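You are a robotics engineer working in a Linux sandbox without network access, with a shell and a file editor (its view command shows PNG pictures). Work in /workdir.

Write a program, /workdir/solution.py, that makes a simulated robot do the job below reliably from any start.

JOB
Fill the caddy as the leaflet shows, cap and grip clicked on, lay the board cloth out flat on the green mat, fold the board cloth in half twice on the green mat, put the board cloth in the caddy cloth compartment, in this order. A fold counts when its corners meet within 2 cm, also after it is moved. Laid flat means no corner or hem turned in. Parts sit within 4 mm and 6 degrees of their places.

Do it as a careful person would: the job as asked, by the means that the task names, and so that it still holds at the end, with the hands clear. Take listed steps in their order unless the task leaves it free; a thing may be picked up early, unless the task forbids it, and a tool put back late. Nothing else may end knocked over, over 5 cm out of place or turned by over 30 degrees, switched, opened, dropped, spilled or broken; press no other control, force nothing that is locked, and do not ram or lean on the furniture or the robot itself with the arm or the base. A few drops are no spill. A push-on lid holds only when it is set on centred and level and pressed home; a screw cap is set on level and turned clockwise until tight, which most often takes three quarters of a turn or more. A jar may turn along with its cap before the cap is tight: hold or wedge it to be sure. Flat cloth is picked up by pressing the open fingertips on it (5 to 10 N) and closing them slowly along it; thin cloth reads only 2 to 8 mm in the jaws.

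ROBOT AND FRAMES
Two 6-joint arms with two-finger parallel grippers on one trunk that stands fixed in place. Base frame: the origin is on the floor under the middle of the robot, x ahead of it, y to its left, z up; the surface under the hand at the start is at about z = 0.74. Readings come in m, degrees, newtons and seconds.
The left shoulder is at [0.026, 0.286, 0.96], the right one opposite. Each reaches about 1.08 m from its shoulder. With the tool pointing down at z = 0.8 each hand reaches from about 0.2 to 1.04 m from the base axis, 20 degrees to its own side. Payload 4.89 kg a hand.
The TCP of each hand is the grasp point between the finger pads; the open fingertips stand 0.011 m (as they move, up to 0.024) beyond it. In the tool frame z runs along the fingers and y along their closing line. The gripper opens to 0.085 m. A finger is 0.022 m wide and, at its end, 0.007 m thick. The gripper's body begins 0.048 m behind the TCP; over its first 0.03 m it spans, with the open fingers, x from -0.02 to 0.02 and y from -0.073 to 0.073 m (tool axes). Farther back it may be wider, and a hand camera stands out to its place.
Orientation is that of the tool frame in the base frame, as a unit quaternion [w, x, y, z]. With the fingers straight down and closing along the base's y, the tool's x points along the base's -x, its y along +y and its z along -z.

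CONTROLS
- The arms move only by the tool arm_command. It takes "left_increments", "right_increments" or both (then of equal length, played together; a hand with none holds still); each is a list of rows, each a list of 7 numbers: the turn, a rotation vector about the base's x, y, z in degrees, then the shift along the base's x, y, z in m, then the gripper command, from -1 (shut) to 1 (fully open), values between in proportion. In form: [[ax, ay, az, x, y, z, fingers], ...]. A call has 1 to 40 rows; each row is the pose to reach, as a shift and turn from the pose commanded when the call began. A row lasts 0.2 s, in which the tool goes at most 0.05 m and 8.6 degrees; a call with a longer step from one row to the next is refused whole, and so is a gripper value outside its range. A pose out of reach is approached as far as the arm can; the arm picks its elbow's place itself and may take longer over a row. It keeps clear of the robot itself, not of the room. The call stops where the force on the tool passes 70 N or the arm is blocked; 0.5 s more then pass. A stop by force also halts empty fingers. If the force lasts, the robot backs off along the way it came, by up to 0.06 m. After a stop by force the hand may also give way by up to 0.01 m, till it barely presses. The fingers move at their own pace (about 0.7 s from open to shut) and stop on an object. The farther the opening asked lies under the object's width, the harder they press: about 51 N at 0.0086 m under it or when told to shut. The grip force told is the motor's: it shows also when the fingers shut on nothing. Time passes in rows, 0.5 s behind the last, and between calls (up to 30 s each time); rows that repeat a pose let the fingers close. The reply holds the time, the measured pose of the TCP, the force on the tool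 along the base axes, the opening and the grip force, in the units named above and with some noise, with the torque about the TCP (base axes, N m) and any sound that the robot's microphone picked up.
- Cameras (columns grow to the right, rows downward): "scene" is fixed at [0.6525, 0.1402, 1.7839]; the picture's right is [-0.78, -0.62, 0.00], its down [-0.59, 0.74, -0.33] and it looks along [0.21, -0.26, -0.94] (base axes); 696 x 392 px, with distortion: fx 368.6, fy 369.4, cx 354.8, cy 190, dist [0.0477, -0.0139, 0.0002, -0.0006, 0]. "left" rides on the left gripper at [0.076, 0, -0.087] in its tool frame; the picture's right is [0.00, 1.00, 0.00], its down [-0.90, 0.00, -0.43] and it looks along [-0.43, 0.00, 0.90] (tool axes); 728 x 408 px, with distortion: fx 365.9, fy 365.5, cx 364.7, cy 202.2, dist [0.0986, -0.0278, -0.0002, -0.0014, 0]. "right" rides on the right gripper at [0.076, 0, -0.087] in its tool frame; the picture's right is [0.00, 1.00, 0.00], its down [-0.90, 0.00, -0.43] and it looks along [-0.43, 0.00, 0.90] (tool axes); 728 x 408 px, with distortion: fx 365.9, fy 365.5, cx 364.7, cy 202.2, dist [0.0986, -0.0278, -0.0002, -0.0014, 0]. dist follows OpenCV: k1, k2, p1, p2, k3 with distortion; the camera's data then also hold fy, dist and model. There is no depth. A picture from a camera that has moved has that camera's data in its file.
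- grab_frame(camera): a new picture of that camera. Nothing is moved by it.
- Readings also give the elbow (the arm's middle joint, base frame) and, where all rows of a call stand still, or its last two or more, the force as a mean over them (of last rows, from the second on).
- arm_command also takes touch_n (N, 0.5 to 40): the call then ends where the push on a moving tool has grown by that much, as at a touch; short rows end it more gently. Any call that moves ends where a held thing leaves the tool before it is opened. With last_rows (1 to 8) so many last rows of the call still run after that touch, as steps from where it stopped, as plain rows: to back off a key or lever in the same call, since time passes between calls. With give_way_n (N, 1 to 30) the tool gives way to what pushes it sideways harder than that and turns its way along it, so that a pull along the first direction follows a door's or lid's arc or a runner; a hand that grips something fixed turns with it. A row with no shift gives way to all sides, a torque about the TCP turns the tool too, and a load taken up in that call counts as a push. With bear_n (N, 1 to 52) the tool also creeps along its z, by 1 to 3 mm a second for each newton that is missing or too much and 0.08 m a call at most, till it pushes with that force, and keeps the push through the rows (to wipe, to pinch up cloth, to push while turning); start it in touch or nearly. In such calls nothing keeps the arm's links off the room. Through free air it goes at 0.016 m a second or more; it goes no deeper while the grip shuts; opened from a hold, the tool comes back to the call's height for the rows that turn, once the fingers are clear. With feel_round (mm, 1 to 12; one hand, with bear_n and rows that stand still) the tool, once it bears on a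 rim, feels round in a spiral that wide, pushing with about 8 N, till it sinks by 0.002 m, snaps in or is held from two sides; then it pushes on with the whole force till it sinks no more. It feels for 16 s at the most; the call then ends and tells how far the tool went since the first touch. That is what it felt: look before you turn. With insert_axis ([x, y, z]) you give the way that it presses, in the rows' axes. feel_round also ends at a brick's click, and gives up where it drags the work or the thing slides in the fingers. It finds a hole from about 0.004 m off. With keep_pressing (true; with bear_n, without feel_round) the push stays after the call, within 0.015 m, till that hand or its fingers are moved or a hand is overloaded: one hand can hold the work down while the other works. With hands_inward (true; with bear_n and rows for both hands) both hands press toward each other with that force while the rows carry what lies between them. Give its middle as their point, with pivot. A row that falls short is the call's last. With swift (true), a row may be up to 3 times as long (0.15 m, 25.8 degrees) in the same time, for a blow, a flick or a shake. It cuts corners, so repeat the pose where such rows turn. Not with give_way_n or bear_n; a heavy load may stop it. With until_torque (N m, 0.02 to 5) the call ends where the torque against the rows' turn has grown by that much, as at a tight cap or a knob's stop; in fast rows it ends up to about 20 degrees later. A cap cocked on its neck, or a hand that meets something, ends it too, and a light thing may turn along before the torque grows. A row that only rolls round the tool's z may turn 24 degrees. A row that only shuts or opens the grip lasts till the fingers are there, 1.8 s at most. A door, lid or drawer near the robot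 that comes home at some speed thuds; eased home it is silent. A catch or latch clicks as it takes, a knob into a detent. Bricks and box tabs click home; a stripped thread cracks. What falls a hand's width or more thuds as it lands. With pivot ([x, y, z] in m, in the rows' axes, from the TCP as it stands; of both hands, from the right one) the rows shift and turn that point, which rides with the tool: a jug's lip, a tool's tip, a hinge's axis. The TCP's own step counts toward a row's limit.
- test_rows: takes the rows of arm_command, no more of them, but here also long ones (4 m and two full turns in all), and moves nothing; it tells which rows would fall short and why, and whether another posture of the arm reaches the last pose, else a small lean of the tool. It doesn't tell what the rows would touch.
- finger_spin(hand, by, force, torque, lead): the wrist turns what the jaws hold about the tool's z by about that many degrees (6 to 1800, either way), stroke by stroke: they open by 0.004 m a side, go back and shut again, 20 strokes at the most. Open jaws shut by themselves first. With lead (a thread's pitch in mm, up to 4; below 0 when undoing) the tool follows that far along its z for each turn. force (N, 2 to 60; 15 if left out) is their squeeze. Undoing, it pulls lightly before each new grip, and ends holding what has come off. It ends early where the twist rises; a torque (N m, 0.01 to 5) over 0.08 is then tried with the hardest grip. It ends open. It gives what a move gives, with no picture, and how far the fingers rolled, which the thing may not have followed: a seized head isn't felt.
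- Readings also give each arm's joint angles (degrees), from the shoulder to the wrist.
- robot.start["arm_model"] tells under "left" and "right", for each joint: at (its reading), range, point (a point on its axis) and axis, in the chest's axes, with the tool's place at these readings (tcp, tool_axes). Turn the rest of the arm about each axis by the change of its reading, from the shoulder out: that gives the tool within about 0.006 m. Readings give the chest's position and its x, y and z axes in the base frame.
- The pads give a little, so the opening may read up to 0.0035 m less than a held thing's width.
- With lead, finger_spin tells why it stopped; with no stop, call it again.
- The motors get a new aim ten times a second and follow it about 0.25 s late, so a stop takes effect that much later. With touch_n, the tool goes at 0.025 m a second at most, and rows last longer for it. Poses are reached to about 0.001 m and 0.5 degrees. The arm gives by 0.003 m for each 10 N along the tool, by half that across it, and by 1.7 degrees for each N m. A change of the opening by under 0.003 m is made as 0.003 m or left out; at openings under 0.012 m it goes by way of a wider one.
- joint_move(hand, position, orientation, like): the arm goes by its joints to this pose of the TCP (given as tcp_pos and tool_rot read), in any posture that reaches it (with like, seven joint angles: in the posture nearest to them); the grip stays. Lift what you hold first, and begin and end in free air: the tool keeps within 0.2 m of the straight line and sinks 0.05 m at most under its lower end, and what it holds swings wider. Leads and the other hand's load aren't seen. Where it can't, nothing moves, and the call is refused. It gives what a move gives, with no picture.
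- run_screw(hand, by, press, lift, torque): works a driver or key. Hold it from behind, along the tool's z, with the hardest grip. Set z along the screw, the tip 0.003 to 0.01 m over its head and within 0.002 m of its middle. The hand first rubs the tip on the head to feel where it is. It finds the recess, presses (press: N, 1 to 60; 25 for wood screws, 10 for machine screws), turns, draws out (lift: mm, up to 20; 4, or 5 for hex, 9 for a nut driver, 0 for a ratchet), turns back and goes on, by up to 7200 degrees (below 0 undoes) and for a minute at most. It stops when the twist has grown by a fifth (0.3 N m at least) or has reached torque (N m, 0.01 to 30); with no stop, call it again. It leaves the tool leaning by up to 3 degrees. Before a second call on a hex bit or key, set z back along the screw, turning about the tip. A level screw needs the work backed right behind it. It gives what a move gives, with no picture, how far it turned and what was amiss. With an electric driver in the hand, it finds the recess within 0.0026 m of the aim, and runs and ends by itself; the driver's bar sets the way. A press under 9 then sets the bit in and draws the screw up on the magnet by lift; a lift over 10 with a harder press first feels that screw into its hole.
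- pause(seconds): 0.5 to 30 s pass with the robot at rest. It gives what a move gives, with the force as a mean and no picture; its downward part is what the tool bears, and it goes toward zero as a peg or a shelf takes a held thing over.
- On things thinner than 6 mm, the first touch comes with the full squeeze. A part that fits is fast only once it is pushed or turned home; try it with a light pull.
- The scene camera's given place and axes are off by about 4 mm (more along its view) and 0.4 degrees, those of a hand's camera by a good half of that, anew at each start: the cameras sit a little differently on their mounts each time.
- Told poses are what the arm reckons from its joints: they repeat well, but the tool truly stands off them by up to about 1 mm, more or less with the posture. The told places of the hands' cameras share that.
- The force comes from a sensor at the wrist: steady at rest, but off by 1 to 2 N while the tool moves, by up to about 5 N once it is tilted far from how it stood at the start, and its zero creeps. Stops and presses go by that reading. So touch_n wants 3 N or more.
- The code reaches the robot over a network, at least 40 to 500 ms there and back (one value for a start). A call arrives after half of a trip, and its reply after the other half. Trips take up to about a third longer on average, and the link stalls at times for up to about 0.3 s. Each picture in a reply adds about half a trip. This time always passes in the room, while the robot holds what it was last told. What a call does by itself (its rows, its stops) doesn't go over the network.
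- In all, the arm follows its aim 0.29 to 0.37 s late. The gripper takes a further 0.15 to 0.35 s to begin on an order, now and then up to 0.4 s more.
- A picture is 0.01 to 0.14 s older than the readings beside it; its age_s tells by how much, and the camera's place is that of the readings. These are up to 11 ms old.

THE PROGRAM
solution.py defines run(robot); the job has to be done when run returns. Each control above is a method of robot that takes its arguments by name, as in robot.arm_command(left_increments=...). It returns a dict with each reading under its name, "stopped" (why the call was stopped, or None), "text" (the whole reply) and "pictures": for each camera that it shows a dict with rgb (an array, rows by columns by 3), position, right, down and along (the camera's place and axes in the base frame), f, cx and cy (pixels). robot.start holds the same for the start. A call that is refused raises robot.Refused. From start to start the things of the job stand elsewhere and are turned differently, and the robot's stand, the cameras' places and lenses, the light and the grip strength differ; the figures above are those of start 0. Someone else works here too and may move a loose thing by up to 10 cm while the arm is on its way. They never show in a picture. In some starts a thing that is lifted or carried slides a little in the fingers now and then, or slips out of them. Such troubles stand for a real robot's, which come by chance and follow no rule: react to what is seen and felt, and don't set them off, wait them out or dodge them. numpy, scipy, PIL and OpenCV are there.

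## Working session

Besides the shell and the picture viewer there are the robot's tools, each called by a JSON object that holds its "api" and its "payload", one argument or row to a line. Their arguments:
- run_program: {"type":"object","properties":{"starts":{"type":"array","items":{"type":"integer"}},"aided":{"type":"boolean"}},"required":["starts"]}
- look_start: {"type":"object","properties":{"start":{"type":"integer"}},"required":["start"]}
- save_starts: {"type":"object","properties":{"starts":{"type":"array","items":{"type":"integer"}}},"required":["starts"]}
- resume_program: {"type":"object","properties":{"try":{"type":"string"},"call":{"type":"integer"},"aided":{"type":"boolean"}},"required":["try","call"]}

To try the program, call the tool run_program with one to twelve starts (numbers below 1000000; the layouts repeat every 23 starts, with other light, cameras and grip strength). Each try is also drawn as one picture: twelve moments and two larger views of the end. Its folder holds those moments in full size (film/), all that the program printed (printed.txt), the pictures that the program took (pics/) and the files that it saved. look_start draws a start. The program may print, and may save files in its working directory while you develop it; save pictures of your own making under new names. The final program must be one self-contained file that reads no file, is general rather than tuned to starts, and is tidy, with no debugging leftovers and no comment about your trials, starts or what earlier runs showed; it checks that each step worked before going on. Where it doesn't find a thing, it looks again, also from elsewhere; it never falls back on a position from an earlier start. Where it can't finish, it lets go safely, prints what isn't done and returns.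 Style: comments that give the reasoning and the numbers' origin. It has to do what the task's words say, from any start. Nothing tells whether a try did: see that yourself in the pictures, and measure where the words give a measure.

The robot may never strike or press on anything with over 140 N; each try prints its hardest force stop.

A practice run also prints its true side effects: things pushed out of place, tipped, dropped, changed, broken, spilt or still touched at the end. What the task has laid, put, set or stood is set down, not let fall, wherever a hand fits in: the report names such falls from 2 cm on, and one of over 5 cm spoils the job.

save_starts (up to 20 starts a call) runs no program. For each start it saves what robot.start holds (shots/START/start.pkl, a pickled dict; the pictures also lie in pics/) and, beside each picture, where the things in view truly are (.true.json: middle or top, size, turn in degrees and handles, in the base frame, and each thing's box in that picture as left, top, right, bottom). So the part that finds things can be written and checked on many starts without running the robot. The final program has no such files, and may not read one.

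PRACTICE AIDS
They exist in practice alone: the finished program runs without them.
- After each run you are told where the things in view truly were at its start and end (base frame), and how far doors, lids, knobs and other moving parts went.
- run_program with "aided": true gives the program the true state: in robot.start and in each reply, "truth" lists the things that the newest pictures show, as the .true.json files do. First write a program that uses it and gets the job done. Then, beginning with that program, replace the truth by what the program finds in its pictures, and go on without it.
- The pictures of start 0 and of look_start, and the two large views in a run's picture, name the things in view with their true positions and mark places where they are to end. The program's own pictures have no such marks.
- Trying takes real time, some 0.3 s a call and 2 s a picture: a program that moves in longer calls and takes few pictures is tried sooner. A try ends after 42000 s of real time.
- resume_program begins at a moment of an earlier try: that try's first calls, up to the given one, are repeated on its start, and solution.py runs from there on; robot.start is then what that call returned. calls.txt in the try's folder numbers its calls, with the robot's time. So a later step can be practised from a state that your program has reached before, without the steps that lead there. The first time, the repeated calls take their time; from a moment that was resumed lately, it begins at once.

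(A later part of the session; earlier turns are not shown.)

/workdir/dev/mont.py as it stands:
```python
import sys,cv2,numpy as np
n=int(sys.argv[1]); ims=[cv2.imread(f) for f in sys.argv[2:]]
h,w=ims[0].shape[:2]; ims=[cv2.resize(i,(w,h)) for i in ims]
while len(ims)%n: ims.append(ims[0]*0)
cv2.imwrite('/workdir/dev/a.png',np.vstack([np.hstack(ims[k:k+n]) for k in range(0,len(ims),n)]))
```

```bash
cd /workdir; cat src/a_base.py; cat runs/134_start331/log.txt | awk '/^take grip/{f=1} f' | grep -v "  pic\|caddy" | cut -c1-170 | head -70
```

```text
"""Fill the board-care caddy, then spread, fold and stow the board cloth.

The right hand fills the caddy and slides it off the mat; its camera finds each part by
fitting the part's outline to the pictures. Both hands then spread the cloth, fold it twice
by letting it hang double, and draw it into its compartment. Every stage is measured in a
picture, and a cloth that has not come out neat is spread anew.

Lengths are in metres, angles in degrees, forces in newtons, all in the base frame.
A pose is a pair (position, rotation matrix).
"""
import itertools
import re
from collections import Counter, namedtuple
from contextlib import suppress
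from copy import copy

import cv2
import numpy as np
from scipy.optimize import linear_sum_assignment
from scipy.spatial.transform import Rotation
np.set_printoptions(precision=4, suppress=True, linewidth=170)  #DBG

LEFT, RIGHT = HANDS = ('left', 'right')
SIDE = {LEFT: -1, RIGHT: 1}
TABLE = 0.74
UP, DOWN = np.array([0., 0., 1.]), [0, 0, -1]


class Trouble(Exception):
    """A step that did not work, even after it was tried again."""


# ---------------------------------------------------------------- geometry

def unit(v):
    v = np.asarray(v, float)
    return v / np.maximum(np.linalg.norm(v, axis=-1, keepdims=True), 1e-12)


def norm(v):
    return np.linalg.norm(v, axis=-1)


def turn(vector):
    return Rotation.from_rotvec(vector, degrees=True).as_matrix()


def turn_of(R):
    return Rotation.from_matrix(R).as_rotvec(degrees=True)


def rx(angle):
    return turn(np.multiply.outer(angle, [1., 0., 0.]))


def ry(angle):
    return turn(np.multiply.outer(angle, [0., 1., 0.]))


def rz(angle):
    return turn(np.multiply.outer(angle, UP))


def at(xy, z):
    return np.array([xy[0], xy[1], z], float)


def bearing(v):
    return np.degrees(np.arctan2(v[1], v[0]))


def heading(angle):
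    return np.array([np.cos(np.radians(angle)), np.sin(np.radians(angle))])


def wrap(angle, period=360):
    return (angle + period / 2) % period - period / 2


def grid(*axes):
    """Every combination of the given values, one to a row."""
    return np.stack(np.meshgrid(*axes, indexing='ij'), -1).reshape(-1, len(axes)).astype(float)


def between(a, b, share):
    """The pose that lies this share of the way from one to the other."""
    return a[0] + share * (b[0] - a[0]), turn(share * turn_of(b[1] @ a[1].T)) @ a[1]


def tool(spin=0., lean=0., roll=0.):
    """Fingers down, leaning toward the bearing `spin`, with the camera on the side behind."""
    return rz(spin) @ ry(-np.asarray(lean)) @ rx(roll) @ np.diag([-1., 1., -1.])


# ---------------------------------------------------------------- the arms' shape

# From robot.start["arm_model"]: the first joints stand here, upper arm and forearm span 0.817,
# the wrist is set off by 0.134 and 0.1, and the TCP lies 0.242 beyond it.
BASE = {LEFT: np.array([0.06, 0.42, 0.96]), RIGHT: np.array([0.06, -0.42, 0.96])}
MAX_STRETCH, MAX_ROLL = 0.806, 172
CAMERA = np.array([0.076, 0., -0.087])  # in the tool's frame
OPEN, FINGER = 0.085, 0.011     # the widest opening, and half a finger's width


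def wrist(hand, p, z):
    """The wrist's centre, the normal of the arm's plane and the middle wrist joint's axis."""
    centre = p - 0.242 * z
    d = centre - BASE[hand]
    offset = np.arcsin(np.minimum(0.134 / np.hypot(d[..., 0], d[..., 1]), 1))
    swing = np.arctan2(d[..., 1], d[..., 0]) - SIDE[hand] * offset
    normal = np.stack([-np.sin(swing), np.cos(swing), 0 * swing], -1)
    return centre, normal, unit(np.cross(z, normal))


def posture(hand, p, R):
    """How far the arm is stretched, and how far its last joint is rolled."""
    z, x = R[..., 2], R[..., 0]
    centre, normal, axis = wrist(hand, p, z)
    stretch = norm(centre - 0.1 * axis - SIDE[hand] * 0.134 * normal - BASE[hand])
    return stretch, np.degrees(np.arctan2((np.cross(axis, x) * z).sum(-1), -(axis * x).sum(-1)))


def in_reach(hand, p, R):
    stretch, roll = posture(hand, p, R)
    return (stretch < MAX_STRETCH) & (abs(roll) < MAX_ROLL)


def rolled(hand, p, z, roll):
    """The orientation that has its fingers along z and the last joint at that roll."""
    x = turn(-z * roll) @ -wrist(hand, p, z)[2]
    return np.stack([x, np.cross(z, x), z], -1)


def tip(gap):
    """How far the fingertips stand beyond the TCP: they swing on 57 mm links, 11 to 24.5 mm."""
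    return -0.0323 + np.sqrt(0.057 ** 2 - (gap / 2 - 0.005) ** 2)


def clearance(hand, p, R, gap, balls):
    """For each pose, the least room between the hand or forearm and the balls (x, y, z, radius)."""
    if not len(balls):
        return np.ones(len(p))
    X = balls[:, :3].astype(np.float32)
    q = ((X - p[:, None]) @ R).astype(np.float32)
    q[..., 1] = abs(q[..., 1])

    def box(low, high):
        return norm(np.maximum(np.maximum(np.float32(low) - q, q - np.float32(high)), 0))

    def link(a, b):
        d, e = X - a[:, None], (b - a)[:, None]
        share = np.clip((d * e).sum(-1) / (e * e).sum(-1), 0, 1)
        return norm(d - share[..., None] * e) - 0.045

    centre, normal, axis = wrist(hand, p, R[..., 2])
    bend = centre - 0.1 * axis
    forearm = bend - SIDE[hand] * 0.134 * normal
    barrel = np.hypot(np.maximum(norm(q[..., :2]) - 0.039, 0),
                      np.maximum(abs(q[..., 2] + 0.18) - 0.105, 0))
    room = np.min([box([-0.011, gap / 2, -0.03], [0.011, gap / 2 + 0.012, tip(gap)]),  # fingers
                   box([-0.02, 0, -0.08], [0.02, gap / 2 + 0.03, -0.03]),              # knuckles
                   box([0.03, 0, -0.125], [0.10, 0.022, -0.07]),                       # camera
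                   box([-0.056, 0, -0.128], [0, 0.018, -0.084]),                       # plug box
                   barrel, link(centre + 0.02 * axis, bend), link(bend, forearm),
                   link(forearm, forearm + 0.2 * unit(BASE[hand] - forearm))], 0)
    return (room - balls[:, 3]).min(1)


def lowest(p, R, gap):
    """The height of the hand's lowest point."""
    corners = np.vstack([grid([-0.011, 0.011], [-gap / 2 - 0.007, gap / 2 + 0.007], [tip(gap)]),
                         grid([-0.02, 0.02], [-gap / 2 - 0.03, gap / 2 + 0.03], [-0.03]),
                         grid([-0.056, 0.10], [-0.022, 0.022], [-0.075]),
                         grid([-0.04, 0.04], [-0.04, 0.04], [-0.08, -0.28])])
    return p[..., 2] + (R[..., 2, :] @ corners.T).min(-1)


# ---------------------------------------------------------------- moving

class Arms:
    """Moves to poses in the base frame, on top of the robot's rows of increments."""

    def __init__(self, robot):
        self.robot, self.last = robot, robot.start
        self.gap = {hand: OPEN for hand in HANDS}   # the openings asked for
        self.heard = ''
        self.rest = {}      # the rows that a stop has left over

    def pos(self, hand):
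        return np.array(self.last[hand + '_tcp_pos'])

    def rot(self, hand):
        return Rotation.from_quat(np.roll(self.last[hand + '_tool_rot'], -1)).as_matrix()

    def pose(self, hand):
        return self.pos(hand), self.rot(hand)

    def opening(self, hand):
        return self.last[hand + '_finger_gap']

    def force(self, hand):
        return np.array(self.last.get(hand + '_mean force', self.last[hand + '_force']))

    def send(self, paths, gaps=None, **options):
        """Play one pose to a row for each hand. True if every row was reached."""
        gaps, done = gaps or {}, 0
        count = len(next(iter(paths.values())))
        finished = True
        while done < count and finished:
            rows = {}
            for hand, path in paths.items():
                p0, R0 = self.pose(hand)
                rows[hand] = []
                for k in range(done, min(done + 40, count)):
                    swing = turn_of(path[k][1] @ R0.T)
                    if norm(swing) > 165:   # a rotation vector would jump at half a turn
                        break
                    gap = gaps[hand][k] if hand in gaps else self.gap[hand]
                    rows[hand].append([*map(float, swing), *map(float, path[k][0] - p0),
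                                       float(np.clip(2 * gap / OPEN - 1, -1, 1))])
            size = min(map(len, rows.values()))
            self.last = self.robot.arm_command(
                **{hand + '_increments': rows[hand][:size] for hand in rows}, **options)
            stop = re.search(r'row (\d+)', self.last['stopped'] or '')
            done += int(stop[1]) - 1 if stop else size
            self.heard += ''.join(line for line in self.last['text'].splitlines() if 'heard' in line)
            finished = not self.last['stopped'] and 'out of reach' not in self.last['text']
            self.tell(options)  #DBG
        self.gap.update({hand: gaps[hand][-1] for hand in gaps})
        self.rest = {hand: path[done:] for hand, path in paths.items()}
        return finished

    def tell(self, options):  #DBG
        for l in self.last['text'].split('\n'):  #DBG
            if 'force on the tool changed' in l or ('touch_n' in options and 'touch' in l and 'sound' not in l): continue  #DBG
            if any(w in l for w in ('reach', 'sound', 'heard', 'stopped', 'click', 'went', 'left the', 'meet')): dbg('   !', self.last['time'], l[:230])  #DBG

    def go(self, ways, step=0.045, hold=0, ease=False, **options):
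        """Move each hand through its poses in straight lines, `step` to a row.

        The last joint's roll is blended, so that it never winds past its end. `hold` rows of
        standing still follow. An orientation of None keeps the one before.
        """
        ways = {hand: [way] if isinstance(way, tuple) else way for hand, way in ways.items()}
        paths = {hand: [] for hand in ways}
        now = {hand: self.pose(hand) for hand in ways}
        for leg in zip(*ways.values()):
            goal = {hand: (np.array(p, float), now[hand][1] if R is None else R)
                    for hand, (p, R) in zip(ways, leg)}
            rolls = {hand: (posture(hand, *now[hand])[1], posture(hand, *goal[hand])[1])
                     for hand in ways}
            count = 1
            for hand in ways:
                length = norm(goal[hand][0] - now[hand][0])
                swing = np.degrees(np.arccos(min(1, now[hand][1][:, 2] @ goal[hand][1][:, 2])))
                # A row may turn by 8.6 degrees; the arm's own swing adds to the roll.
                count = max(count, length / step,
                            (abs(rolls[hand][1] - rolls[hand][0]) + swing) / 7.5 + 15 * length)
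            count = int(np.ceil(count * (1.5 if ease else 1)))
            before = now
            for t in np.arange(1, count + 1) / count:
                t, row = t * t * (3 - 2 * t) if ease else t, {}
                for hand in ways:
                    (p0, R0), (p1, R1), (roll0, roll1) = now[hand], goal[hand], rolls[hand]
                    p, z = p0 + t * (p1 - p0), unit(R0[:, 2] + t * (R1[:, 2] - R0[:, 2]))
                    row[hand] = p, rolled(hand, p, z, roll0 + t * (roll1 - roll0))
                # With the wrist nearly straight, the hand can turn faster still.
                parts = 1 + max(norm(turn_of(row[hand][1] @ before[hand][1].T)) for hand in ways) // 8.2
                for hand in ways:
                    paths[hand] += [between(before[hand], row[hand], k / parts) for k in np.arange(parts) + 1]
                before = row
            now = goal
        return self.send({hand: path + path[-1:] * hold for hand, path in paths.items()}, **options)

    def move(self, hand, *poses, **options):
        return self.go({hand: list(poses)}, **options)

    def travel(self, hand, *poses):
        """Move through free air, and come to rest."""
        if not self.move(hand, *poses, hold=1) and self.last['stopped']:
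            raise Trouble(f'the {hand} hand was stopped on its way')

    def shift(self, hand, by, **options):
        return self.move(hand, (self.pos(hand) + by, None), **options)

    def grip(self, gaps, rows=1, hold=0, **options):
        """Bring the jaws to these openings, evenly over so many rows."""
        steps = {hand: [*np.linspace(self.gap[hand], gap, rows + 1)[1:], *[gap] * hold]
                 for hand, gap in gaps.items()}
        return self.send({hand: [self.pose(hand)] * (rows + hold) for hand in gaps}, steps, **options)

    def picture(self, camera):
        reply = self.robot.grab_frame(camera=camera)
        self.truth = reply.get('truth')  #DBG
        keep(self, reply['pictures'][camera], camera)  #DBG
        return reply['pictures'][camera]
take grip [ 0.7893 -0.5069  0.74  ] lean 0 roll 59 [0.   0.   0.15] 0.0305 True
  check grip match 1.00 views 1.00 [-0.3 -0.2 -0. ] 0.0
    audit grip err [ 0.  -1.1 -0. ] tilt 0 yaw -0.2 
  check grip match 1.00 views 1.00 [ 0.5  0.1 -0. ] -0.0
    audit grip err [ 0.5 -1.  -0. ] tilt 0 yaw -0.2 
  at [-0.0002  0.0005 -0.0001] [0.3 0.9 1.4]
  held 0.0468 47.4000 [0.27 1.58 1.05] [-0.0001  0.0006  0.0001]
   ! 112.9000 heard: thud
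  search grip ['1.00/3.0', '0.00/1.2'] [ 0.7979 -0.5124  0.74  ] 1.0000
   found grip [ 0.7979 -0.5124  0.74  ] 1.0000
take grip [ 0.7979 -0.5124  0.74  ] lean 0 roll 55 [0.   0.   0.15] 0.0305 True
  check grip match 1.00 views 1.00 [-0.  -0.2 -0. ] -0.0
  check grip match 1.00 views 1.00 [ 0.2 -0.  -0. ] -0.0
  at [-0.     -0.0003 -0.0002] [0.2 1.5 1.4]
  held 0.0468 47.5000 [0.06 1.06 1.63] [ 0.0001 -0.0002 -0.0001]
put grip [ 0.9026 -0.2679  0.8144] roll 90 [0.     0.     0.1036]
  load grip match 1.00 views 0.41 [ 0.1  0.3 -5. ]
    inhand grip err [ 0.1 -0.4  5.4] tilt 180 yaw 0.5 BAD
  touch grip [ 0.0004 -0.0005  0.0075] [-0.3  0.6  1.9]
   ! 175.6000 the right tool went since the first touch: [-0.0026, 0.0003, -0.0002]
  felt grip 3 [-0.0023 -0.0001  0.0073] [0.1  0.84 8.55] 0.0468
  press 20 [ 0.9007 -0.2681  0.8266] [-0.47  1.37 17.52] 0.0468
  press 36 [ 0.9011 -0.2684  0.8265] [-3.82  0.16 32.83] 0.0468
  press 52 [ 0.9016 -0.2682  0.8258] [-7.01 -0.13 48.13] 0.0468
  CLICK grip False [-0.0009 -0.0001  0.0064]
  check grip match 0.59 views 1.00 [-0.6  4.9  0. ] 0.1
    audit grip err [-0.3  0.1 -7.6] tilt 180 yaw -0.6 BAD
NOT IN PLACE grip
  search grip ['0.86/3.0', '0.60/2.0'] [ 0.9055 -0.2684  0.7864] 1.0000
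    audit grip err [ 2.5 -0.4 -7.6] tilt 180 yaw -0.4 BAD
   found grip [ 0.9055 -0.2684  0.7864] 1.0000
NO SNAP grip
  press 20 [ 0.9053 -0.2767  0.8418] [ 0.14  1.67 16.45] 0.0000
  press 36 [ 0.9076 -0.2767  0.8415] [ 1.44  2.55 32.32] 0.0000
  press 52 [ 0.9107 -0.2776  0.8371] [ 8.49  3.33 45.5 ] 0.0000
take grip [ 0.9055 -0.2684  0.7864] lean 15 roll -85 [0.     0.     0.1036] 0.0118 True
  check grip match 0.86 views 1.00 [ 9.4 -1.6  0. ] 0.3
    audit grip err [-1.1 -1.   2.4] tilt 157 yaw -0.1 
MOVED grip True
take grip [ 0.9149 -0.27    0.7864] lean 10 roll 88 [-0.015  -0.03    0.1036] 0.0112 False
  check grip match 0.85 views 1.00 [ 2.6 -3.6  0. ] 0.0
    audit grip err [ 1.5 -4.5  2.4] tilt 157 yaw -0.1 BAD
  check grip match 0.83 views 1.00 [ 0.4 -0.5 -0. ] -0.1
    audit grip err [ 1.9 -5.1  2.4] tilt 157 yaw -0.2 BAD
  at [0.0003 0.0006 0.0006] [0.1 0.8 0.4]
  held 0.0495 47.9000 [0.17 1.14 0.92] [0.0001 0.0006 0.0005]
  set down grip [ 0.78   -0.5566  0.74  ] [0. 0. 1.] [0.0005 0.0002 0.0078]
take grip [ 0.78   -0.5566  0.74  ] lean 0 roll -68 [0.   0.   0.15] 0.0305 True
  check grip match 1.00 views 1.00 [-1.1  4.8 -0. ] -0.4
    audit grip err [-0.1 -0.8 -0. ] tilt 180 yaw -0.3 
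  check grip match 1.00 views 1.00 [-0.3 -0.2 -0. ] -0.0
    audit grip err [-0.4 -1.  -0. ] tilt 180 yaw -0.3 
  at [ 0.0007 -0.0005 -0.0001] [0.9 1.6 0.8]
  held 0.0468 47.7000 [0.72 1.68 1.05] [ 0.0008 -0.0005  0.0001]
put grip [ 0.9025 -0.2683  0.8146] roll -90 [0.     0.     0.1036]
  load grip match 1.00 views 0.27 [ 0.2 -0.1 -0.2]
    inhand grip err [-0.4 -1.4  0.5] tilt 180 yaw -0.0 
   ! 281.1000 heard: thud
   ! 281.1000 stopped in row 6 (right hand): the held thing left the tool; the commanded pose is now the measured one
  search grip ['0.78/3.0', '0.00/3.0'] [ 1.0085 -0.3117  0.74  ] 1.0000
    audit grip err [  2.5  -1.7 -12. ] tilt 90 yaw -0.3 BAD
   found grip [ 1.0085 -0.3117  0.74  ] 1.0000
boxed in grip
  search grip ['0.99/3.0', '0.99/3.0', '0.64/3.0', '0.00/1.1'] [ 1.0173 -0.3107  0.763 ] -0.0143
  search grip ['1.00/5.0', '0.53/5.0'] [ 1.0175 -0.3107  0.7633] -0.0177
    audit grip err [ 0.5 -1.   0.1] tilt 90 yaw -0.1 
   found grip [ 1.0175 -0.3107  0.7633] -0.0177
boxed in grip
wall 0.0039 [-0.72  0.49  1.55] [0.0001 0.0001 0.0001]
slid [1.4 1.9 3.2]
```

```bash
cd /workdir/runs; f(){ grep -B1 "check $2" $1/log.txt | grep "pic" | awk '{print $2}' | sed -n "$3p"; }; a=134_start331; echo $(f $a grip 2) $(f $a grip 3) $(f $a grip 4) $(f $a pad 1) $(f $a pad 2); l(){ ls $1/v*_right.png | tail -n $2 | head -1; }; python3 ../dev/mont.py 3 $a/$(f $a grip 1).png $a/$(f $a grip 3).png $a/$(f $a grip 4).png $a/$(f $a pad 1).png $a/$(f $a pad 2).png $(l 134_start341 5) $(l 134_start340 4) $(l 134_start339 8) $(l 134_start333 8); grep -v "  pic\|caddy" 134_start340/log.txt | awk '/^take pad/{f=1} f' | cut -c1-170 | head -70
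```

```text
v019_right v024_right v025_right v013_right v014_right
take pad [ 0.7398 -0.3689  0.74  ] lean 0 roll -82 [0.   0.   0.15] 0.0172 True
  check pad match 1.00 views 1.00 [-0.1 -0.1  0. ] 0.0
    audit pad err [-0.3  0.1  0.5] tilt 0 yaw 0.0 
  check pad match 1.00 views 1.00 [-0.1  0.1  0. ] 0.0
    audit pad err [-0.4  0.2  0.5] tilt 0 yaw 0.0 
  at [-0.0003  0.0001 -0.0006] [0.1 0.  0.2]
  held 0.0469 42.0000 [0.06 0.06 0.34] [-0.0003  0.0002 -0.0004]
put pad [ 0.8646 -0.1195  0.7999] roll -124 [0.     0.     0.1178]
   ! 81.6000 heard: thud
  search pad ['0.87/2.7', '0.06/1.5'] [ 0.7594 -0.2954  0.74  ] 1.0000
    audit pad err [ 0.4 -0.4  0.5] tilt 0 yaw 0.2 
   found pad [ 0.7594 -0.2954  0.74  ] 1.0000
take pad [ 0.7594 -0.2954  0.74  ] lean 0 roll -85 [0.   0.   0.15] 0.0223 True
  check pad match 0.98 views 1.00 [-0.  -0.2  0. ] -0.0
    audit pad err [ 0.3 -0.7  0.5] tilt 0 yaw 0.2 
  check pad match 0.98 views 1.00 [-0.1 -0.1  0. ] -0.1
    audit pad err [ 0.2 -0.8  0.5] tilt 0 yaw 0.1 
  at [-0.0001  0.0012  0.0008] [0.1 0.2 0.2]
  held 0.0469 42.1000 [ 0.1  -0.11  0.14] [-0.0006  0.0003  0.0012]
   ! 115.9000 heard: thud
   ! 115.9000 stopped in row 6 (right hand): the held thing left the tool; the commanded pose is now the measured one
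  search pad ['0.80/1.1', '0.80/1.0', '0.35/1.3', '0.08/2.1'] [ 1.0883 -0.1824  0.7668] 0.8936
  search pad ['0.34/3.0', '0.21/3.0'] [ 1.0902 -0.1825  0.7639] 0.8936
    audit pad err [345.2 105.2  14.1] tilt 90 yaw -3.8 BAD
   found pad [ 1.0883 -0.1824  0.7668] 0.8936
take pad [ 1.0883 -0.1824  0.7668] lean 59 roll 57 [0.     0.     0.1391] 0.0058 False
  check pad match 0.09 views 0.10 [ 2.3 -0.   0. ] -0.8
  check pad match 0.00 views 0.00 [0. 0. 0.] 0.0
  at [0.0003 0.0002 0.0043] [ 1.6  2.8 -3.9]
  search pad ['0.47/3.0', '0.40/3.0', '0.21/3.0', '0.07/0.2'] [ 1.1112 -0.1896  0.7892] 0.5070
  search pad ['0.38/2.4', '0.08/2.4', '0.08/3.0'] [ 0.7452 -0.2748  0.74  ] 1.0000
TROUBLE the pad is nowhere to be seen
```

View /workdir/dev/a.png

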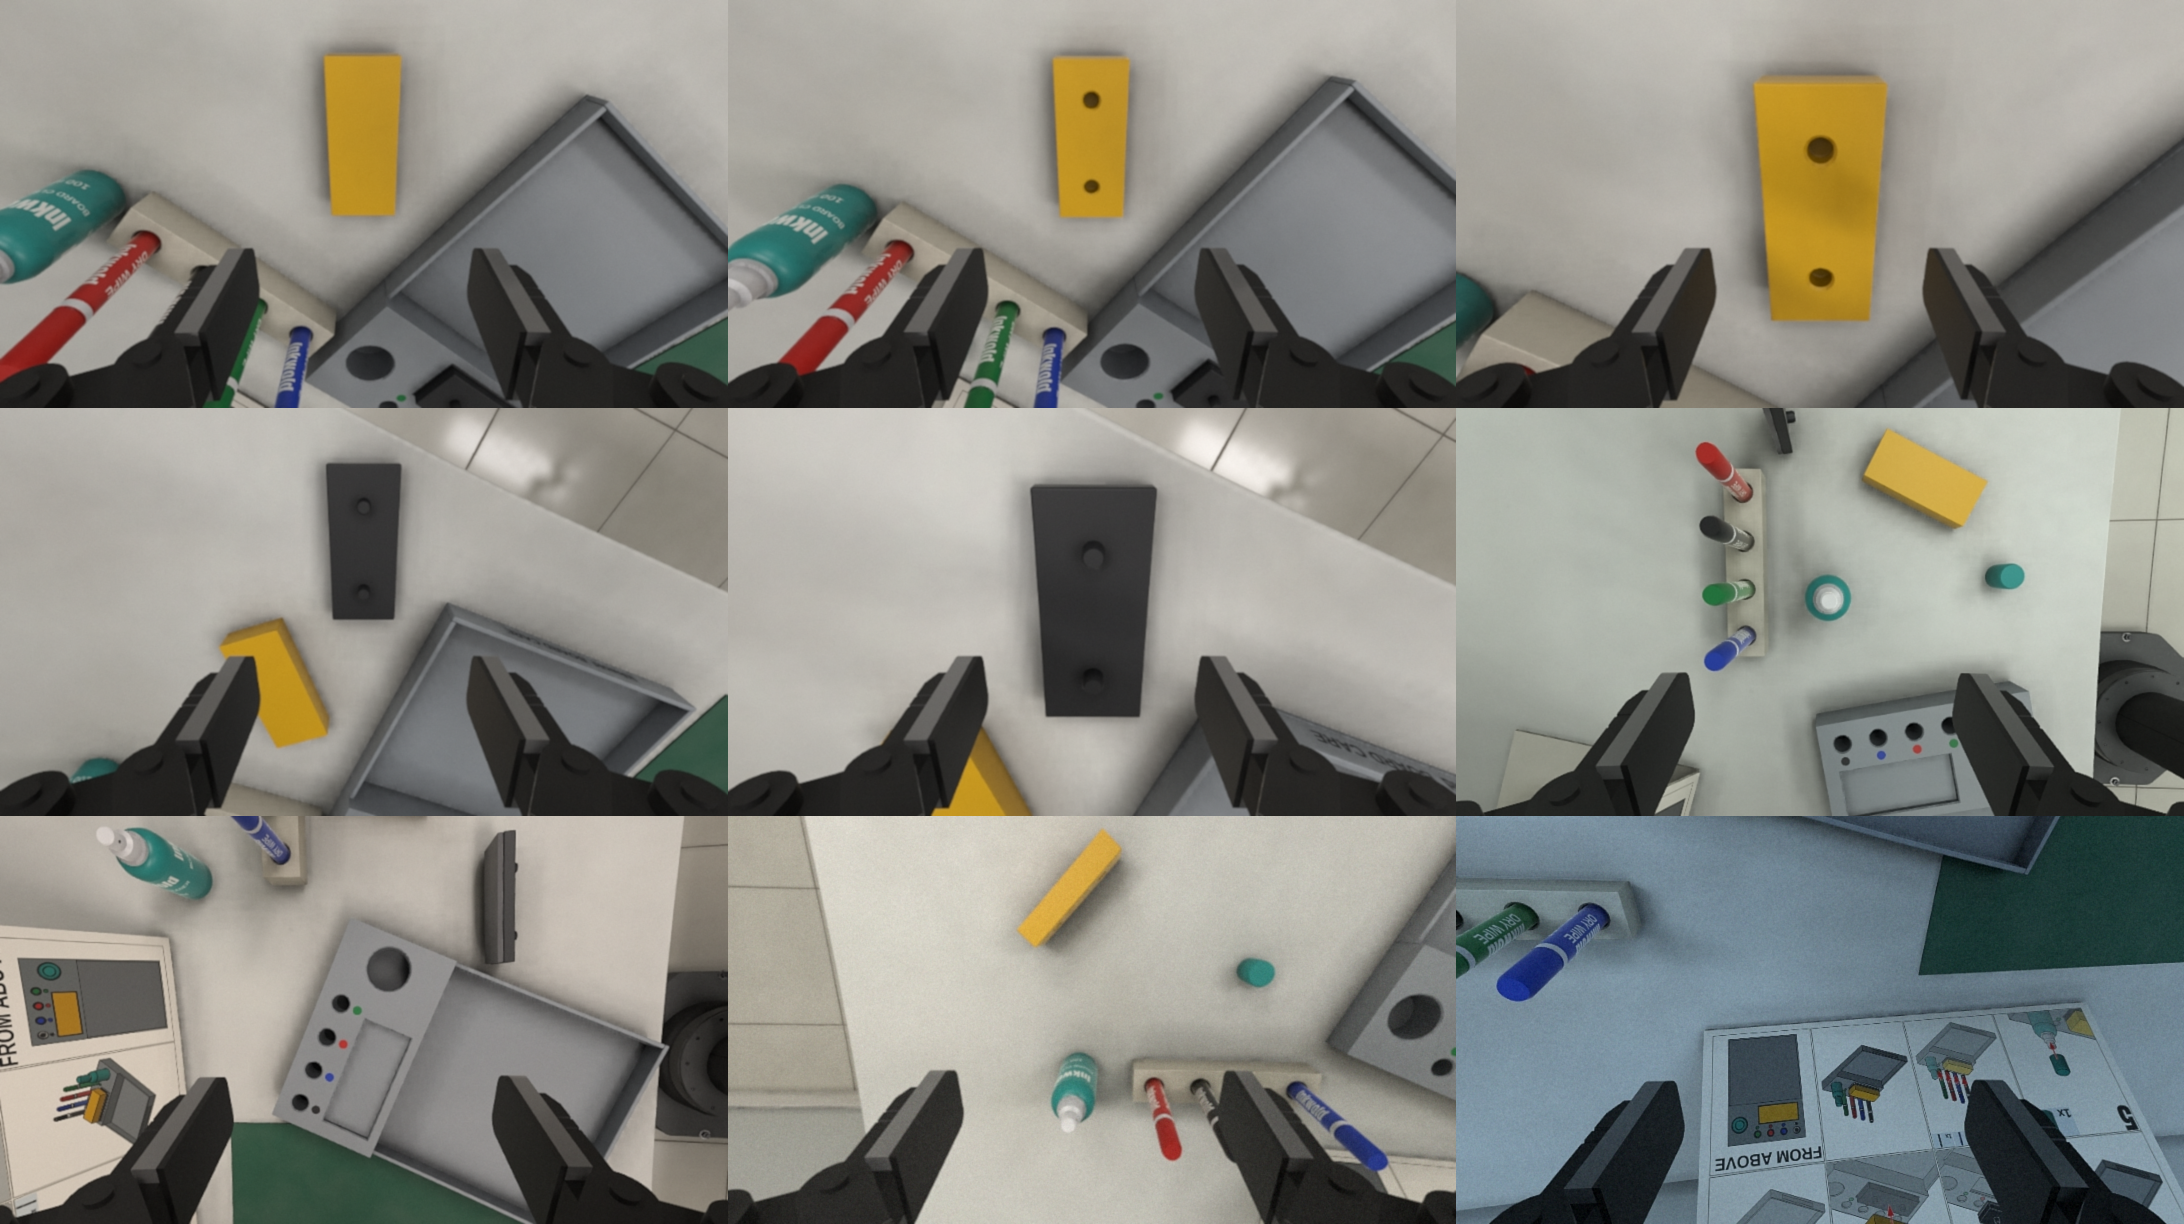

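```bash
cd /workdir; ls src dev | head -100; wc -l src/*.py; cat src/c_eyes.py
```

```text
dev:
a.png
apart.pkl
apart.py
b.png
b.sh
back.py
build.sh
c1.py
capend.py
captop.py
cases.py
chk.py
chk_heap.py
cl.py
core.py
cp.py
crop.py
curl.py
curl2.py
curl3.py
cv.py
cy2.py
cy3.py
cyc.py
dents.pkl
dents.py
e1.py
e10.py
e11.py
e12.py
e13.py
e14.py
e15.py
e16.py
e17.py
e18.py
e19.py
e2.py
e20.py
e21.py
e22.py
e23.py
e3.py
e4.py
e5.py
e6.py
e7.py
e8.py
e9.py
ed.py
est.py
ev.py
f_cloth_v1.py
final.py
final_130.py
final_132.py
flats.py
g1.py
g2.py
gape.py
k1.py
k2.py
k3.py
k4.py
k5.py
k6.py
k7.py
lay.py
layers.py
lf.py
lib0.py
m1.py
m2.py
mc.py
mc2.py
mc3.py
mont.py
off.py
pad.py
pics.py
pin.py
r1.py
rect.py
rows.py
seq.py
sheet.py
sheet0.png
sheet1.png
sheet2.png
sheet3.png
showc.py
sol065.py
spine.py
src_076
src_077
src_079
src_080
src_085
src_089
   296 src/a_base.py
   154 src/b_things.py
   303 src/c_eyes.py
   244 src/c_see.py
   596 src/d_kit.py
   166 src/e_shape.py
   729 src/f_cloth.py
    24 src/g_run.py
    11 src/t_all.py
    13 src/t_cloth.py
     7 src/t_drag.py
    19 src/t_draw.py
    23 src/t_drop.py
    24 src/t_drop2.py
    15 src/t_f.py
    33 src/t_flip.py
    13 src/t_k.py
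    13 src/t_k0.py
     8 src/t_kit.py
    27 src/t_lab.py
    38 src/t_lib.py
    11 src/t_res.py
    24 src/t_survey.py
    46 src/t_truth.py
     7 src/t_x.py
    25 src/t_y.py
    18 src/z_dbg.py
  2887 total
# ---------------------------------------------------------------- finding things

PARK = {LEFT: (np.array([0.55, 0.55, 1.02]), tool()), RIGHT: (np.array([0.55, -0.45, 1.02]), tool())}
TABLE_EDGE = 0.585
FOUND = 0.6     # true outlines match to 0.75 or more, wrong ones to 0.5 at the most


def sight(hand, target, spin, distance):
    """The pose whose camera looks at the target from as nearly above as the arm can reach."""
    away = unit((target - BASE[hand]) * [1, 1, 0])
    for slant in range(0, 51, 5):
        swing = turn(slant * np.cross(away, UP))
        R = swing @ tool(spin, -20)     # the target shows above the fingers
        p = target + distance * swing @ UP - R @ CAMERA
        if in_reach(hand, p, R):
            break
    return p, R


def caddy_guesses(pictures, plan):
    """Its grey gives the caddy within 2 cm; the pattern of holes and dots does the rest."""
    grey = plan.votes(pictures, 'grey', TABLE + CADDY_TOP)
    smooth = plan.blur(grey, 0.002)
    marks = np.array([mark.mean(0)[:2] for mark in CADDY_MARKS])
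    between = np.vstack([marks[:8] + [0.018, 0], marks[:4] + [0, 0.016],
                         ring(0.026, 0, *BOTTLE_HOLE[:2], count=8)[:, :2]])
    shifts = np.arange(-0.024, 0.025, 0.003)
    for patch in plan.patches(grey > 0.5, 0.02, 0.025)[:2]:
        middle, along = rectangle(patch)
        for yaw in (along - 90, along + 90):
            poses = grid(shifts, shifts, np.arange(-9, 10, 1.5)) + [*middle, yaw]
            turned = rz(poses[:, 2])[:, :2, :2].transpose(0, 2, 1)
            score = (plan.read(smooth, poses[:, None, :2] + between @ turned).mean(1)
                     - plan.read(smooth, poses[:, None, :2] + marks @ turned).mean(1))
            for pose in poses[np.argsort(-score)[[0, 5, 20]]]:
                yield Thing('caddy', at(pose, TABLE + 0.001), rz(pose[2]))  # partly on the 2 mm mat


def box_guesses(name, pictures, plan):
    shape = SHAPES[name]
    mask = np.uint8(plan.votes(pictures, shape.colour, TABLE + shape.height) > 0.5)
    mask = cv2.morphologyEx(mask, cv2.MORPH_OPEN, plan.disc(0.012))   # no thin dark walls and shadows
    for patch in plan.patches(mask, 0.3 * shape.width * shape.length, 0.012)[:5]:
        middle, along = rectangle(patch)
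        yield Thing(name, at(middle, TABLE), rz(along))


def round_guesses(name, pictures, plan):
    """Rough poses for a round part, standing or lying, from where the pictures have its colour."""
    shape = SHAPES[name]
    radius, half = shape.width / 2, shape.outline[:, 2].max() / 2
    # Pictures from different sides agree on the colour only where the part stands.
    votes = np.mean([plan.votes(pictures, shape.colour, TABLE + z) for z in shape.plain], 0)
    for xy in plan.peaks(plan.blur(votes, 0.6 * radius) - plan.blur(votes, 2 * radius), 6, 0.008):
        yield (Thing(name, at(xy, TABLE + RACK_FLOOR), sunk=RACK_TOP - 0.003) if name in PENS
               else Thing(name, at(xy, TABLE)))
    # Lying, it has its colour at both ends, whatever is printed between them, and not around.
    votes = plan.votes(pictures, shape.colour, TABLE + radius)
    cells, yaws = np.arange(-26, 27) * plan.cell, np.arange(0, 180, 5)
    scores = []
    for yaw in yaws:
        along, aside = abs(grid(cells, cells) @ rz(yaw)[:2, :2]).T.reshape(2, len(cells), -1)
        beyond = np.maximum(along - half, aside - radius)
        ends, around = (beyond < 0) & (along > half - 0.03), (beyond > 0) & (beyond < 0.008)
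        scores.append(cv2.filter2D(votes, -1, ends / ends.sum() - around / around.sum()))
    for xy in plan.peaks(np.max(scores, 0), 4, 0.015):
        R = rz(yaws[plan.read(np.argmax(scores, 0), xy)]) @ ry(90)
        yield Thing(name, at(xy, TABLE + radius) - R[:, 2] * half, R)


def turned_over(part):
    return part.posed(part.place([0, 0, part.shape.outline[:, 2].max()]), part.R @ rx(180))


def foot_view(part, picture):
    """How squarely a round part's foot faces the camera, and how bright it is."""
    facing = max(unit(part.p - picture.eye) @ part.R[:, 2], 0)
    beyond = 0.012 * facing if part.name == 'bottle' else 0     # there its neck would show
    return facing, picture.sample(picture.project(part.place(ring(0.003, -beyond, count=8)))[None]).mean()


def right_way_round(part, pictures):
    """A fallen part's outline fits either way round; a detail at one end tells which."""
    other = fit(turned_over(part), pictures, LYING, reaches=(12, 8, 5, 3))

    def evidence(thing, picture):
        if part.name in PENS:
            bands = (thing.place(ring(0.003, PEN_BAND + z, count=8)) + 0.007 * UP for z in (-0.003, 0, 0.003))
            return max(picture.sample(picture.project(band)[None]).min() for band in bands)
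        # The bottle's foot is darker than its neck. The cap's mouth reads about 0.1, its top 0.3 or more.
        facing, level = foot_view(thing, picture)
        return facing * (0.7 - level if part.name == 'bottle' else max(0.3 - level, 0))

    dbg('  round', [[round(float(evidence(t, p)), 2) for p in pictures] for t in (part, other)])  #DBG
    return max(part, other, key=lambda thing: sum(evidence(thing, picture) for picture in pictures))


class Eyes:
    """Keeps track of where things are. The kit is seen with the right hand's camera."""

    def __init__(self, arms):
        self.arms = arms
        self.mounts = {camera: np.zeros(6) for camera in (*HANDS, 'scene')}
        self.things = {}    # the caddy and the loose parts
        self.load = None    # what the right hand holds, in the tool's frame
        self.fixed = np.empty((0, 4))   # balls for the pens' rack and the leaflet
        self.mat = self.dots = None

    def snap(self, camera):
        arms = self.arms
        hand = (*arms.pose(camera), arms.opening(camera)) if camera in HANDS else None
        return Picture(arms.picture(camera), self.mounts[camera], hand)

    def look(self, hand, target, spin, distance):
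        self.arms.travel(hand, sight(hand, target, spin, distance))
        return self.snap(hand)

    def around(self, hand, target, distance, spins=(-70, 0, 70), aside=0.):
        """Pictures of a spot from several sides, beginning with the side that is nearest."""
        if posture(hand, *self.arms.pose(hand))[1] * posture(hand, *sight(hand, target, spins[-1], distance))[1] > 0:
            spins = spins[::-1]
        return [self.look(hand, target + at(aside * heading(spin), 0), spin, distance) for spin in spins]

    def everything(self, *skip):
        things = list(self.things.values())
        if 'caddy' in self.things:
            things += self.things['caddy'].carried()
        return [thing for thing in things if thing.name not in skip]

    def obstacles(self, *skip):
        return np.vstack([self.fixed, *(thing.balls() for thing in self.everything(*skip))])

    def fit(self, thing, pictures, freedom=STANDING, **options):
        others = list(self.things.values()) if thing.name == 'caddy' else self.everything()
        if self.load and len(pictures) == 1:
            others.append(self.load.out_of(*self.arms.pose(RIGHT)))
        return fit(thing, pictures, freedom, others, **options)

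    def on_mat(self, p, margin):
        return (abs((p - self.mat.p) @ self.mat.R)[..., :2] < MAT_HALF + margin).all(-1)

    # ---- searching

    def kit_plan(self):
        return Plan([TABLE_EDGE, self.mat.p[1] - 0.9], [1.22, self.mat.p[1] + 0.25], 0.003)

    def sweep(self):
        """Overlapping pictures of the table from the mat's middle to its right end."""
        return [self.look(RIGHT, np.array([0.87, self.mat.p[1] + y, TABLE]), spin, 0.39) for y, spin in
                [(-0.68, 90), (-0.5, 90), (-0.32, 90), (-0.14, 90), (-0.14, -90), (-0.42, -90)]]

    def search(self, name, pictures, plan, also=(), reaches=(10, 6, 3, 2.5)):
        """The pose that explains the pictures best, or None."""
        if name == 'caddy':
            contents = self.things[name].contents if name in self.things else ()
            guesses = [Thing(name, guess.p, guess.R, contents=contents) for guess in caddy_guesses(pictures, plan)]
        else:
            taken = [thing.balls() for thing in self.everything(name, 'caddy')]
            guesses = (box_guesses if SHAPES[name].length else round_guesses)(name, pictures, plan)
            guesses = [guess for guess in guesses
                       if all(room_between(guess.balls(), balls) > -0.012 for balls in taken)] + [*also]

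        def worth(thing):
            return thing.match * min(thing.views / 1.2, 1) ** 0.5

        fits = sorted((self.fit(guess, pictures, STANDING if guess.upright else LYING, reaches=reaches)
                       for guess in guesses), key=worth)
        if fits and name != 'caddy' and worth(fits[-1]) < 0.8:     # it may lean on something
            # On the caddy's wall, that lifts its middle by 0.02 and tips it by 20 degrees.
            leaning = [self.fit(guess.moved(np.array([0, 0, 0.02 * abs(way), *(20 * way * guess.across)])),
                                pictures, ANY_WAY, reaches=(14, 10, 6, 4, 3, 2.5))
                       for guess in fits[-3:] for way in (0, -1, 1)]
            leaning = [thing for thing in leaning if thing.place(thing.shape.outline)[:, 2].min() > TABLE - 0.005]
            fits += [thing for thing in sorted(leaning, key=worth) if worth(thing) > worth(fits[-1]) + 0.12]
        dbg('  search', name, ['%.2f/%.1f' % (f.match, f.views) for f in fits[::-1][:4]], fits[-1].p if fits else None, fits[-1].R[2, 2] if fits else None)  #DBG
        if not fits or worth(fits[-1]) < FOUND:
            return None
        return fits[-1]

    def find(self, name, also=()):
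        """Look for a thing where it was, then all over the kit's side of the table."""
        found = None
        if name in self.things:
            spot = self.things[name].place([0, 0.1, 0] if name == 'caddy' else [0, 0, 0])
            pictures = self.around(RIGHT, at(spot, TABLE + 0.02), 0.36, aside=0.06)
            found = self.search(name, pictures, self.kit_plan(), also)
        found = found or self.search(name, self.sweep(), self.kit_plan(), also)
        if not found:
            raise Trouble(f'the {name} is nowhere to be seen')
        if not found.upright:
            # It is looked at once more from close by, and toward each end; not from where the leaflet stands.
            axis, middle = np.cross(found.across, UP), found.middle
            pictures = self.around(RIGHT, middle, 0.33, aside=0.06) + [
                self.look(RIGHT, spot, wrap(bearing(found.across), 180), 0.33)
                for spot in (middle - 0.17 * axis, middle + 0.17 * axis) if spot[0] < 1.05]
            found = self.search(name, pictures, self.kit_plan(), [found]) or found
            if found.lying and not found.shape.length:
                found = right_way_round(found, pictures)
        self.things[name] = found
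        self.audit(name)  #DBG
        return found

    def check(self, name, picture, if_hidden=True):
        """Whether the picture has a thing about where it was; if so, its place is brought up to date."""
        before = self.things[name]
        now = self.fit(before, [picture], reaches=(10, 6, 3, 2.5))
        dbg('  check', name, 'match %.2f views %.2f' % (now.match, now.views), ((now.p - before.p) * 1000).round(1), '%.1f' % wrap(now.yaw - before.yaw))  #DBG
        if now.views < (2.5 if name == 'caddy' else 0.3):
            return if_hidden
        if now.match >= FOUND:
            self.things[name] = now
            if name == 'cap':
                facing, level = foot_view(turned_over(now), picture)
                if facing > 0.7 and level < 0.2:    # what was taken for its top is its mouth
                    dbg('FLIP cap', facing, float(level), loud=True)  #DBG
                    self.things[name] = turned_over(now)
        self.audit(name)  #DBG
        return now.match >= FOUND

    def audit(self, name, thing=None, tag='audit'):  #DBG
        thing = thing or self.things[name]; key = {'caddy': 'caddy', 'pad': 'pad', 'grip': 'grip', 'bottle': 'bottle', 'cap': 'cap'}.get(name, 'pen')  #DBG
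        c = thing.place([0, 0, 0.018 if name == 'caddy' else 0.0115 if name == 'pad' else thing.shape.height / 2])  #DBG
        t = min((t for t in self.arms.truth or () if t['name'].endswith(key) and 'centre' in t), key=lambda t: norm(t['centre'] - c), default=None)  #DBG
        if t: e = c - t['centre']; dbg('   ', tag, name, 'err', (e * 1000).round(1), 'tilt', t['tilt'], 'yaw %.1f' % wrap(thing.yaw - t['yaw'], 180) if key in ('caddy', 'pad', 'grip') else '', 'BAD' if norm(e) > 0.003 else '')  #DBG

    # ---- the first look
    # The scene camera may stand so low, or so far aside, that little is seen by it.

    def find_mat(self):
        plan = Plan([TABLE_EDGE, -0.6], [1.2, 0.8], 0.003)
        for y in (0.15, 0.4, -0.05):
            picture = self.look(LEFT, np.array([0.85, y, TABLE]), 0, 0.5)
            for patch in plan.patches(plan.votes([picture], 'mat', MAT_Z) > 0.5, 0.02, 0.01)[:1]:
                # The caddy may hide much of its right side, so the guess goes by the left and far edges.
                corner = np.percentile(patch, 99.5, axis=0)
                self.mat = fit(Thing('mat', at(corner - MAT_HALF, MAT_Z)), [picture], STANDING, reaches=(14, 8, 5, 3))
                dbg('first mat', self.mat.p, self.mat.yaw, self.mat.match, corner - MAT_HALF)  #DBG
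                return
        raise Trouble('the mat is nowhere to be seen')

    def find_leaflet(self):
        """Its print gives the line on which the leaflet stands; from there it leans back by 35 degrees."""
        picture = self.look(RIGHT, self.mat.p + [0.22, -0.2, 0], 0, 0.48)
        plan = Plan(self.mat.p[:2] + [MAT_HALF[0] + 0.01, -0.7], [1.3, self.mat.p[1] + 0.4], 0.004)
        for thing in self.everything():
            balls = thing.balls()[:, None]
            picture.cover(picture.free, np.vstack(balls[..., :3] + (balls[..., 3:] + 0.015) * ring(1, 0, count=8)))
        ink = plan.votes([picture], 'ink', TABLE)
        for patch in plan.patches(cv2.dilate(ink, plan.disc(0.035)), 0.03, 0.01)[:1]:
            xy = patch[plan.read(ink, patch) > 0]
            # Of the lines that touch the print from in front, the foot is the nearest to its middle.
            R = min(rz(np.arange(-20, 21)), key=lambda R: -np.percentile((xy - xy.mean(0)) @ R[:2, 0], 1))
            depth, along = (xy @ R[:2, :2]).T
            foot = np.percentile(depth, 1) - 0.015
            span = along[depth < foot + 0.11]
            y, z = grid(np.arange(span.min() - 0.02, span.max() + 0.03, 0.03), np.arange(0.01, 0.27, 0.03)).T
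            centres = np.c_[foot + 0.02 + 0.7 * z, y, TABLE + z] @ R.T
            self.fixed = np.vstack([self.fixed, np.c_[centres, np.full(len(z), 0.02)]])

    def read_dots(self, pictures):
        """Which pen goes into which hole."""
        spots = self.things['caddy'].place(DOTS)[None]
        votes = np.array([sum(looks(SHAPES[pen].colour, picture.sample(picture.project(spots)))[0]
                              & (picture.sample(picture.project(spots), picture.free)[0] > 0)
                              for picture in pictures) for pen in PENS])
        self.dots = [PENS[k] for k in linear_sum_assignment(-votes.T)[1]]

    def calibrate(self):
        """Views of the caddy's holes from all sides tell where it is, and how the camera sits on its mount."""
        for _ in range(3):
            pictures = self.sweep()
            for guess in caddy_guesses(pictures, self.kit_plan()):
                self.mounts[RIGHT][:] = 0
                caddy = fit(guess, pictures, STANDING, reaches=(10, 8, 6, 5), calibrate=True)
                if caddy.match >= FOUND:
                    pictures += self.around(RIGHT, caddy.place([0, 0.11, CADDY_TOP]), 0.25, (-90, 0, 90))
                    self.things['caddy'] = fit(caddy, pictures, STANDING, reaches=(8, 5, 3, 2.5, 2.5), calibrate=True)
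                    dbg('calibrated', caddy.match, self.things['caddy'].match, self.mounts[RIGHT])  #DBG
                    if self.things['caddy'].match >= 0.8:   # less, if it was moved between the pictures
                        return pictures
                    break
        raise Trouble('the caddy is nowhere to be seen')

    def survey(self):
        self.arms.travel(RIGHT, PARK[RIGHT])
        self.find_mat()
        self.arms.travel(LEFT, PARK[LEFT])
        pictures, plan = self.calibrate(), self.kit_plan()
        self.read_dots(pictures)
        # Things of a colour of their own come first; they then rule out wrong guesses for the others.
        parts = ('grip', *PENS[1:], 'pad', 'bottle', PENS[0], 'cap')
        for name in parts:
            found = self.search(name, pictures, plan)
            if found:
                self.things[name] = found
        for name in parts:
            self.things[name] = self.fit(self.things[name], pictures) if name in self.things else self.find(name)
        feet = np.array([self.things[pen].p[:2] for pen in PENS])
        middle, along = rectangle(feet)
        reach = norm(feet - middle).max() + 0.009
        rack = [[*(middle + t * heading(along)), TABLE + 0.015, 0.019] for t in np.linspace(-reach, reach, 13)]
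        self.fixed = np.array(rack)
        self.find_leaflet()
```

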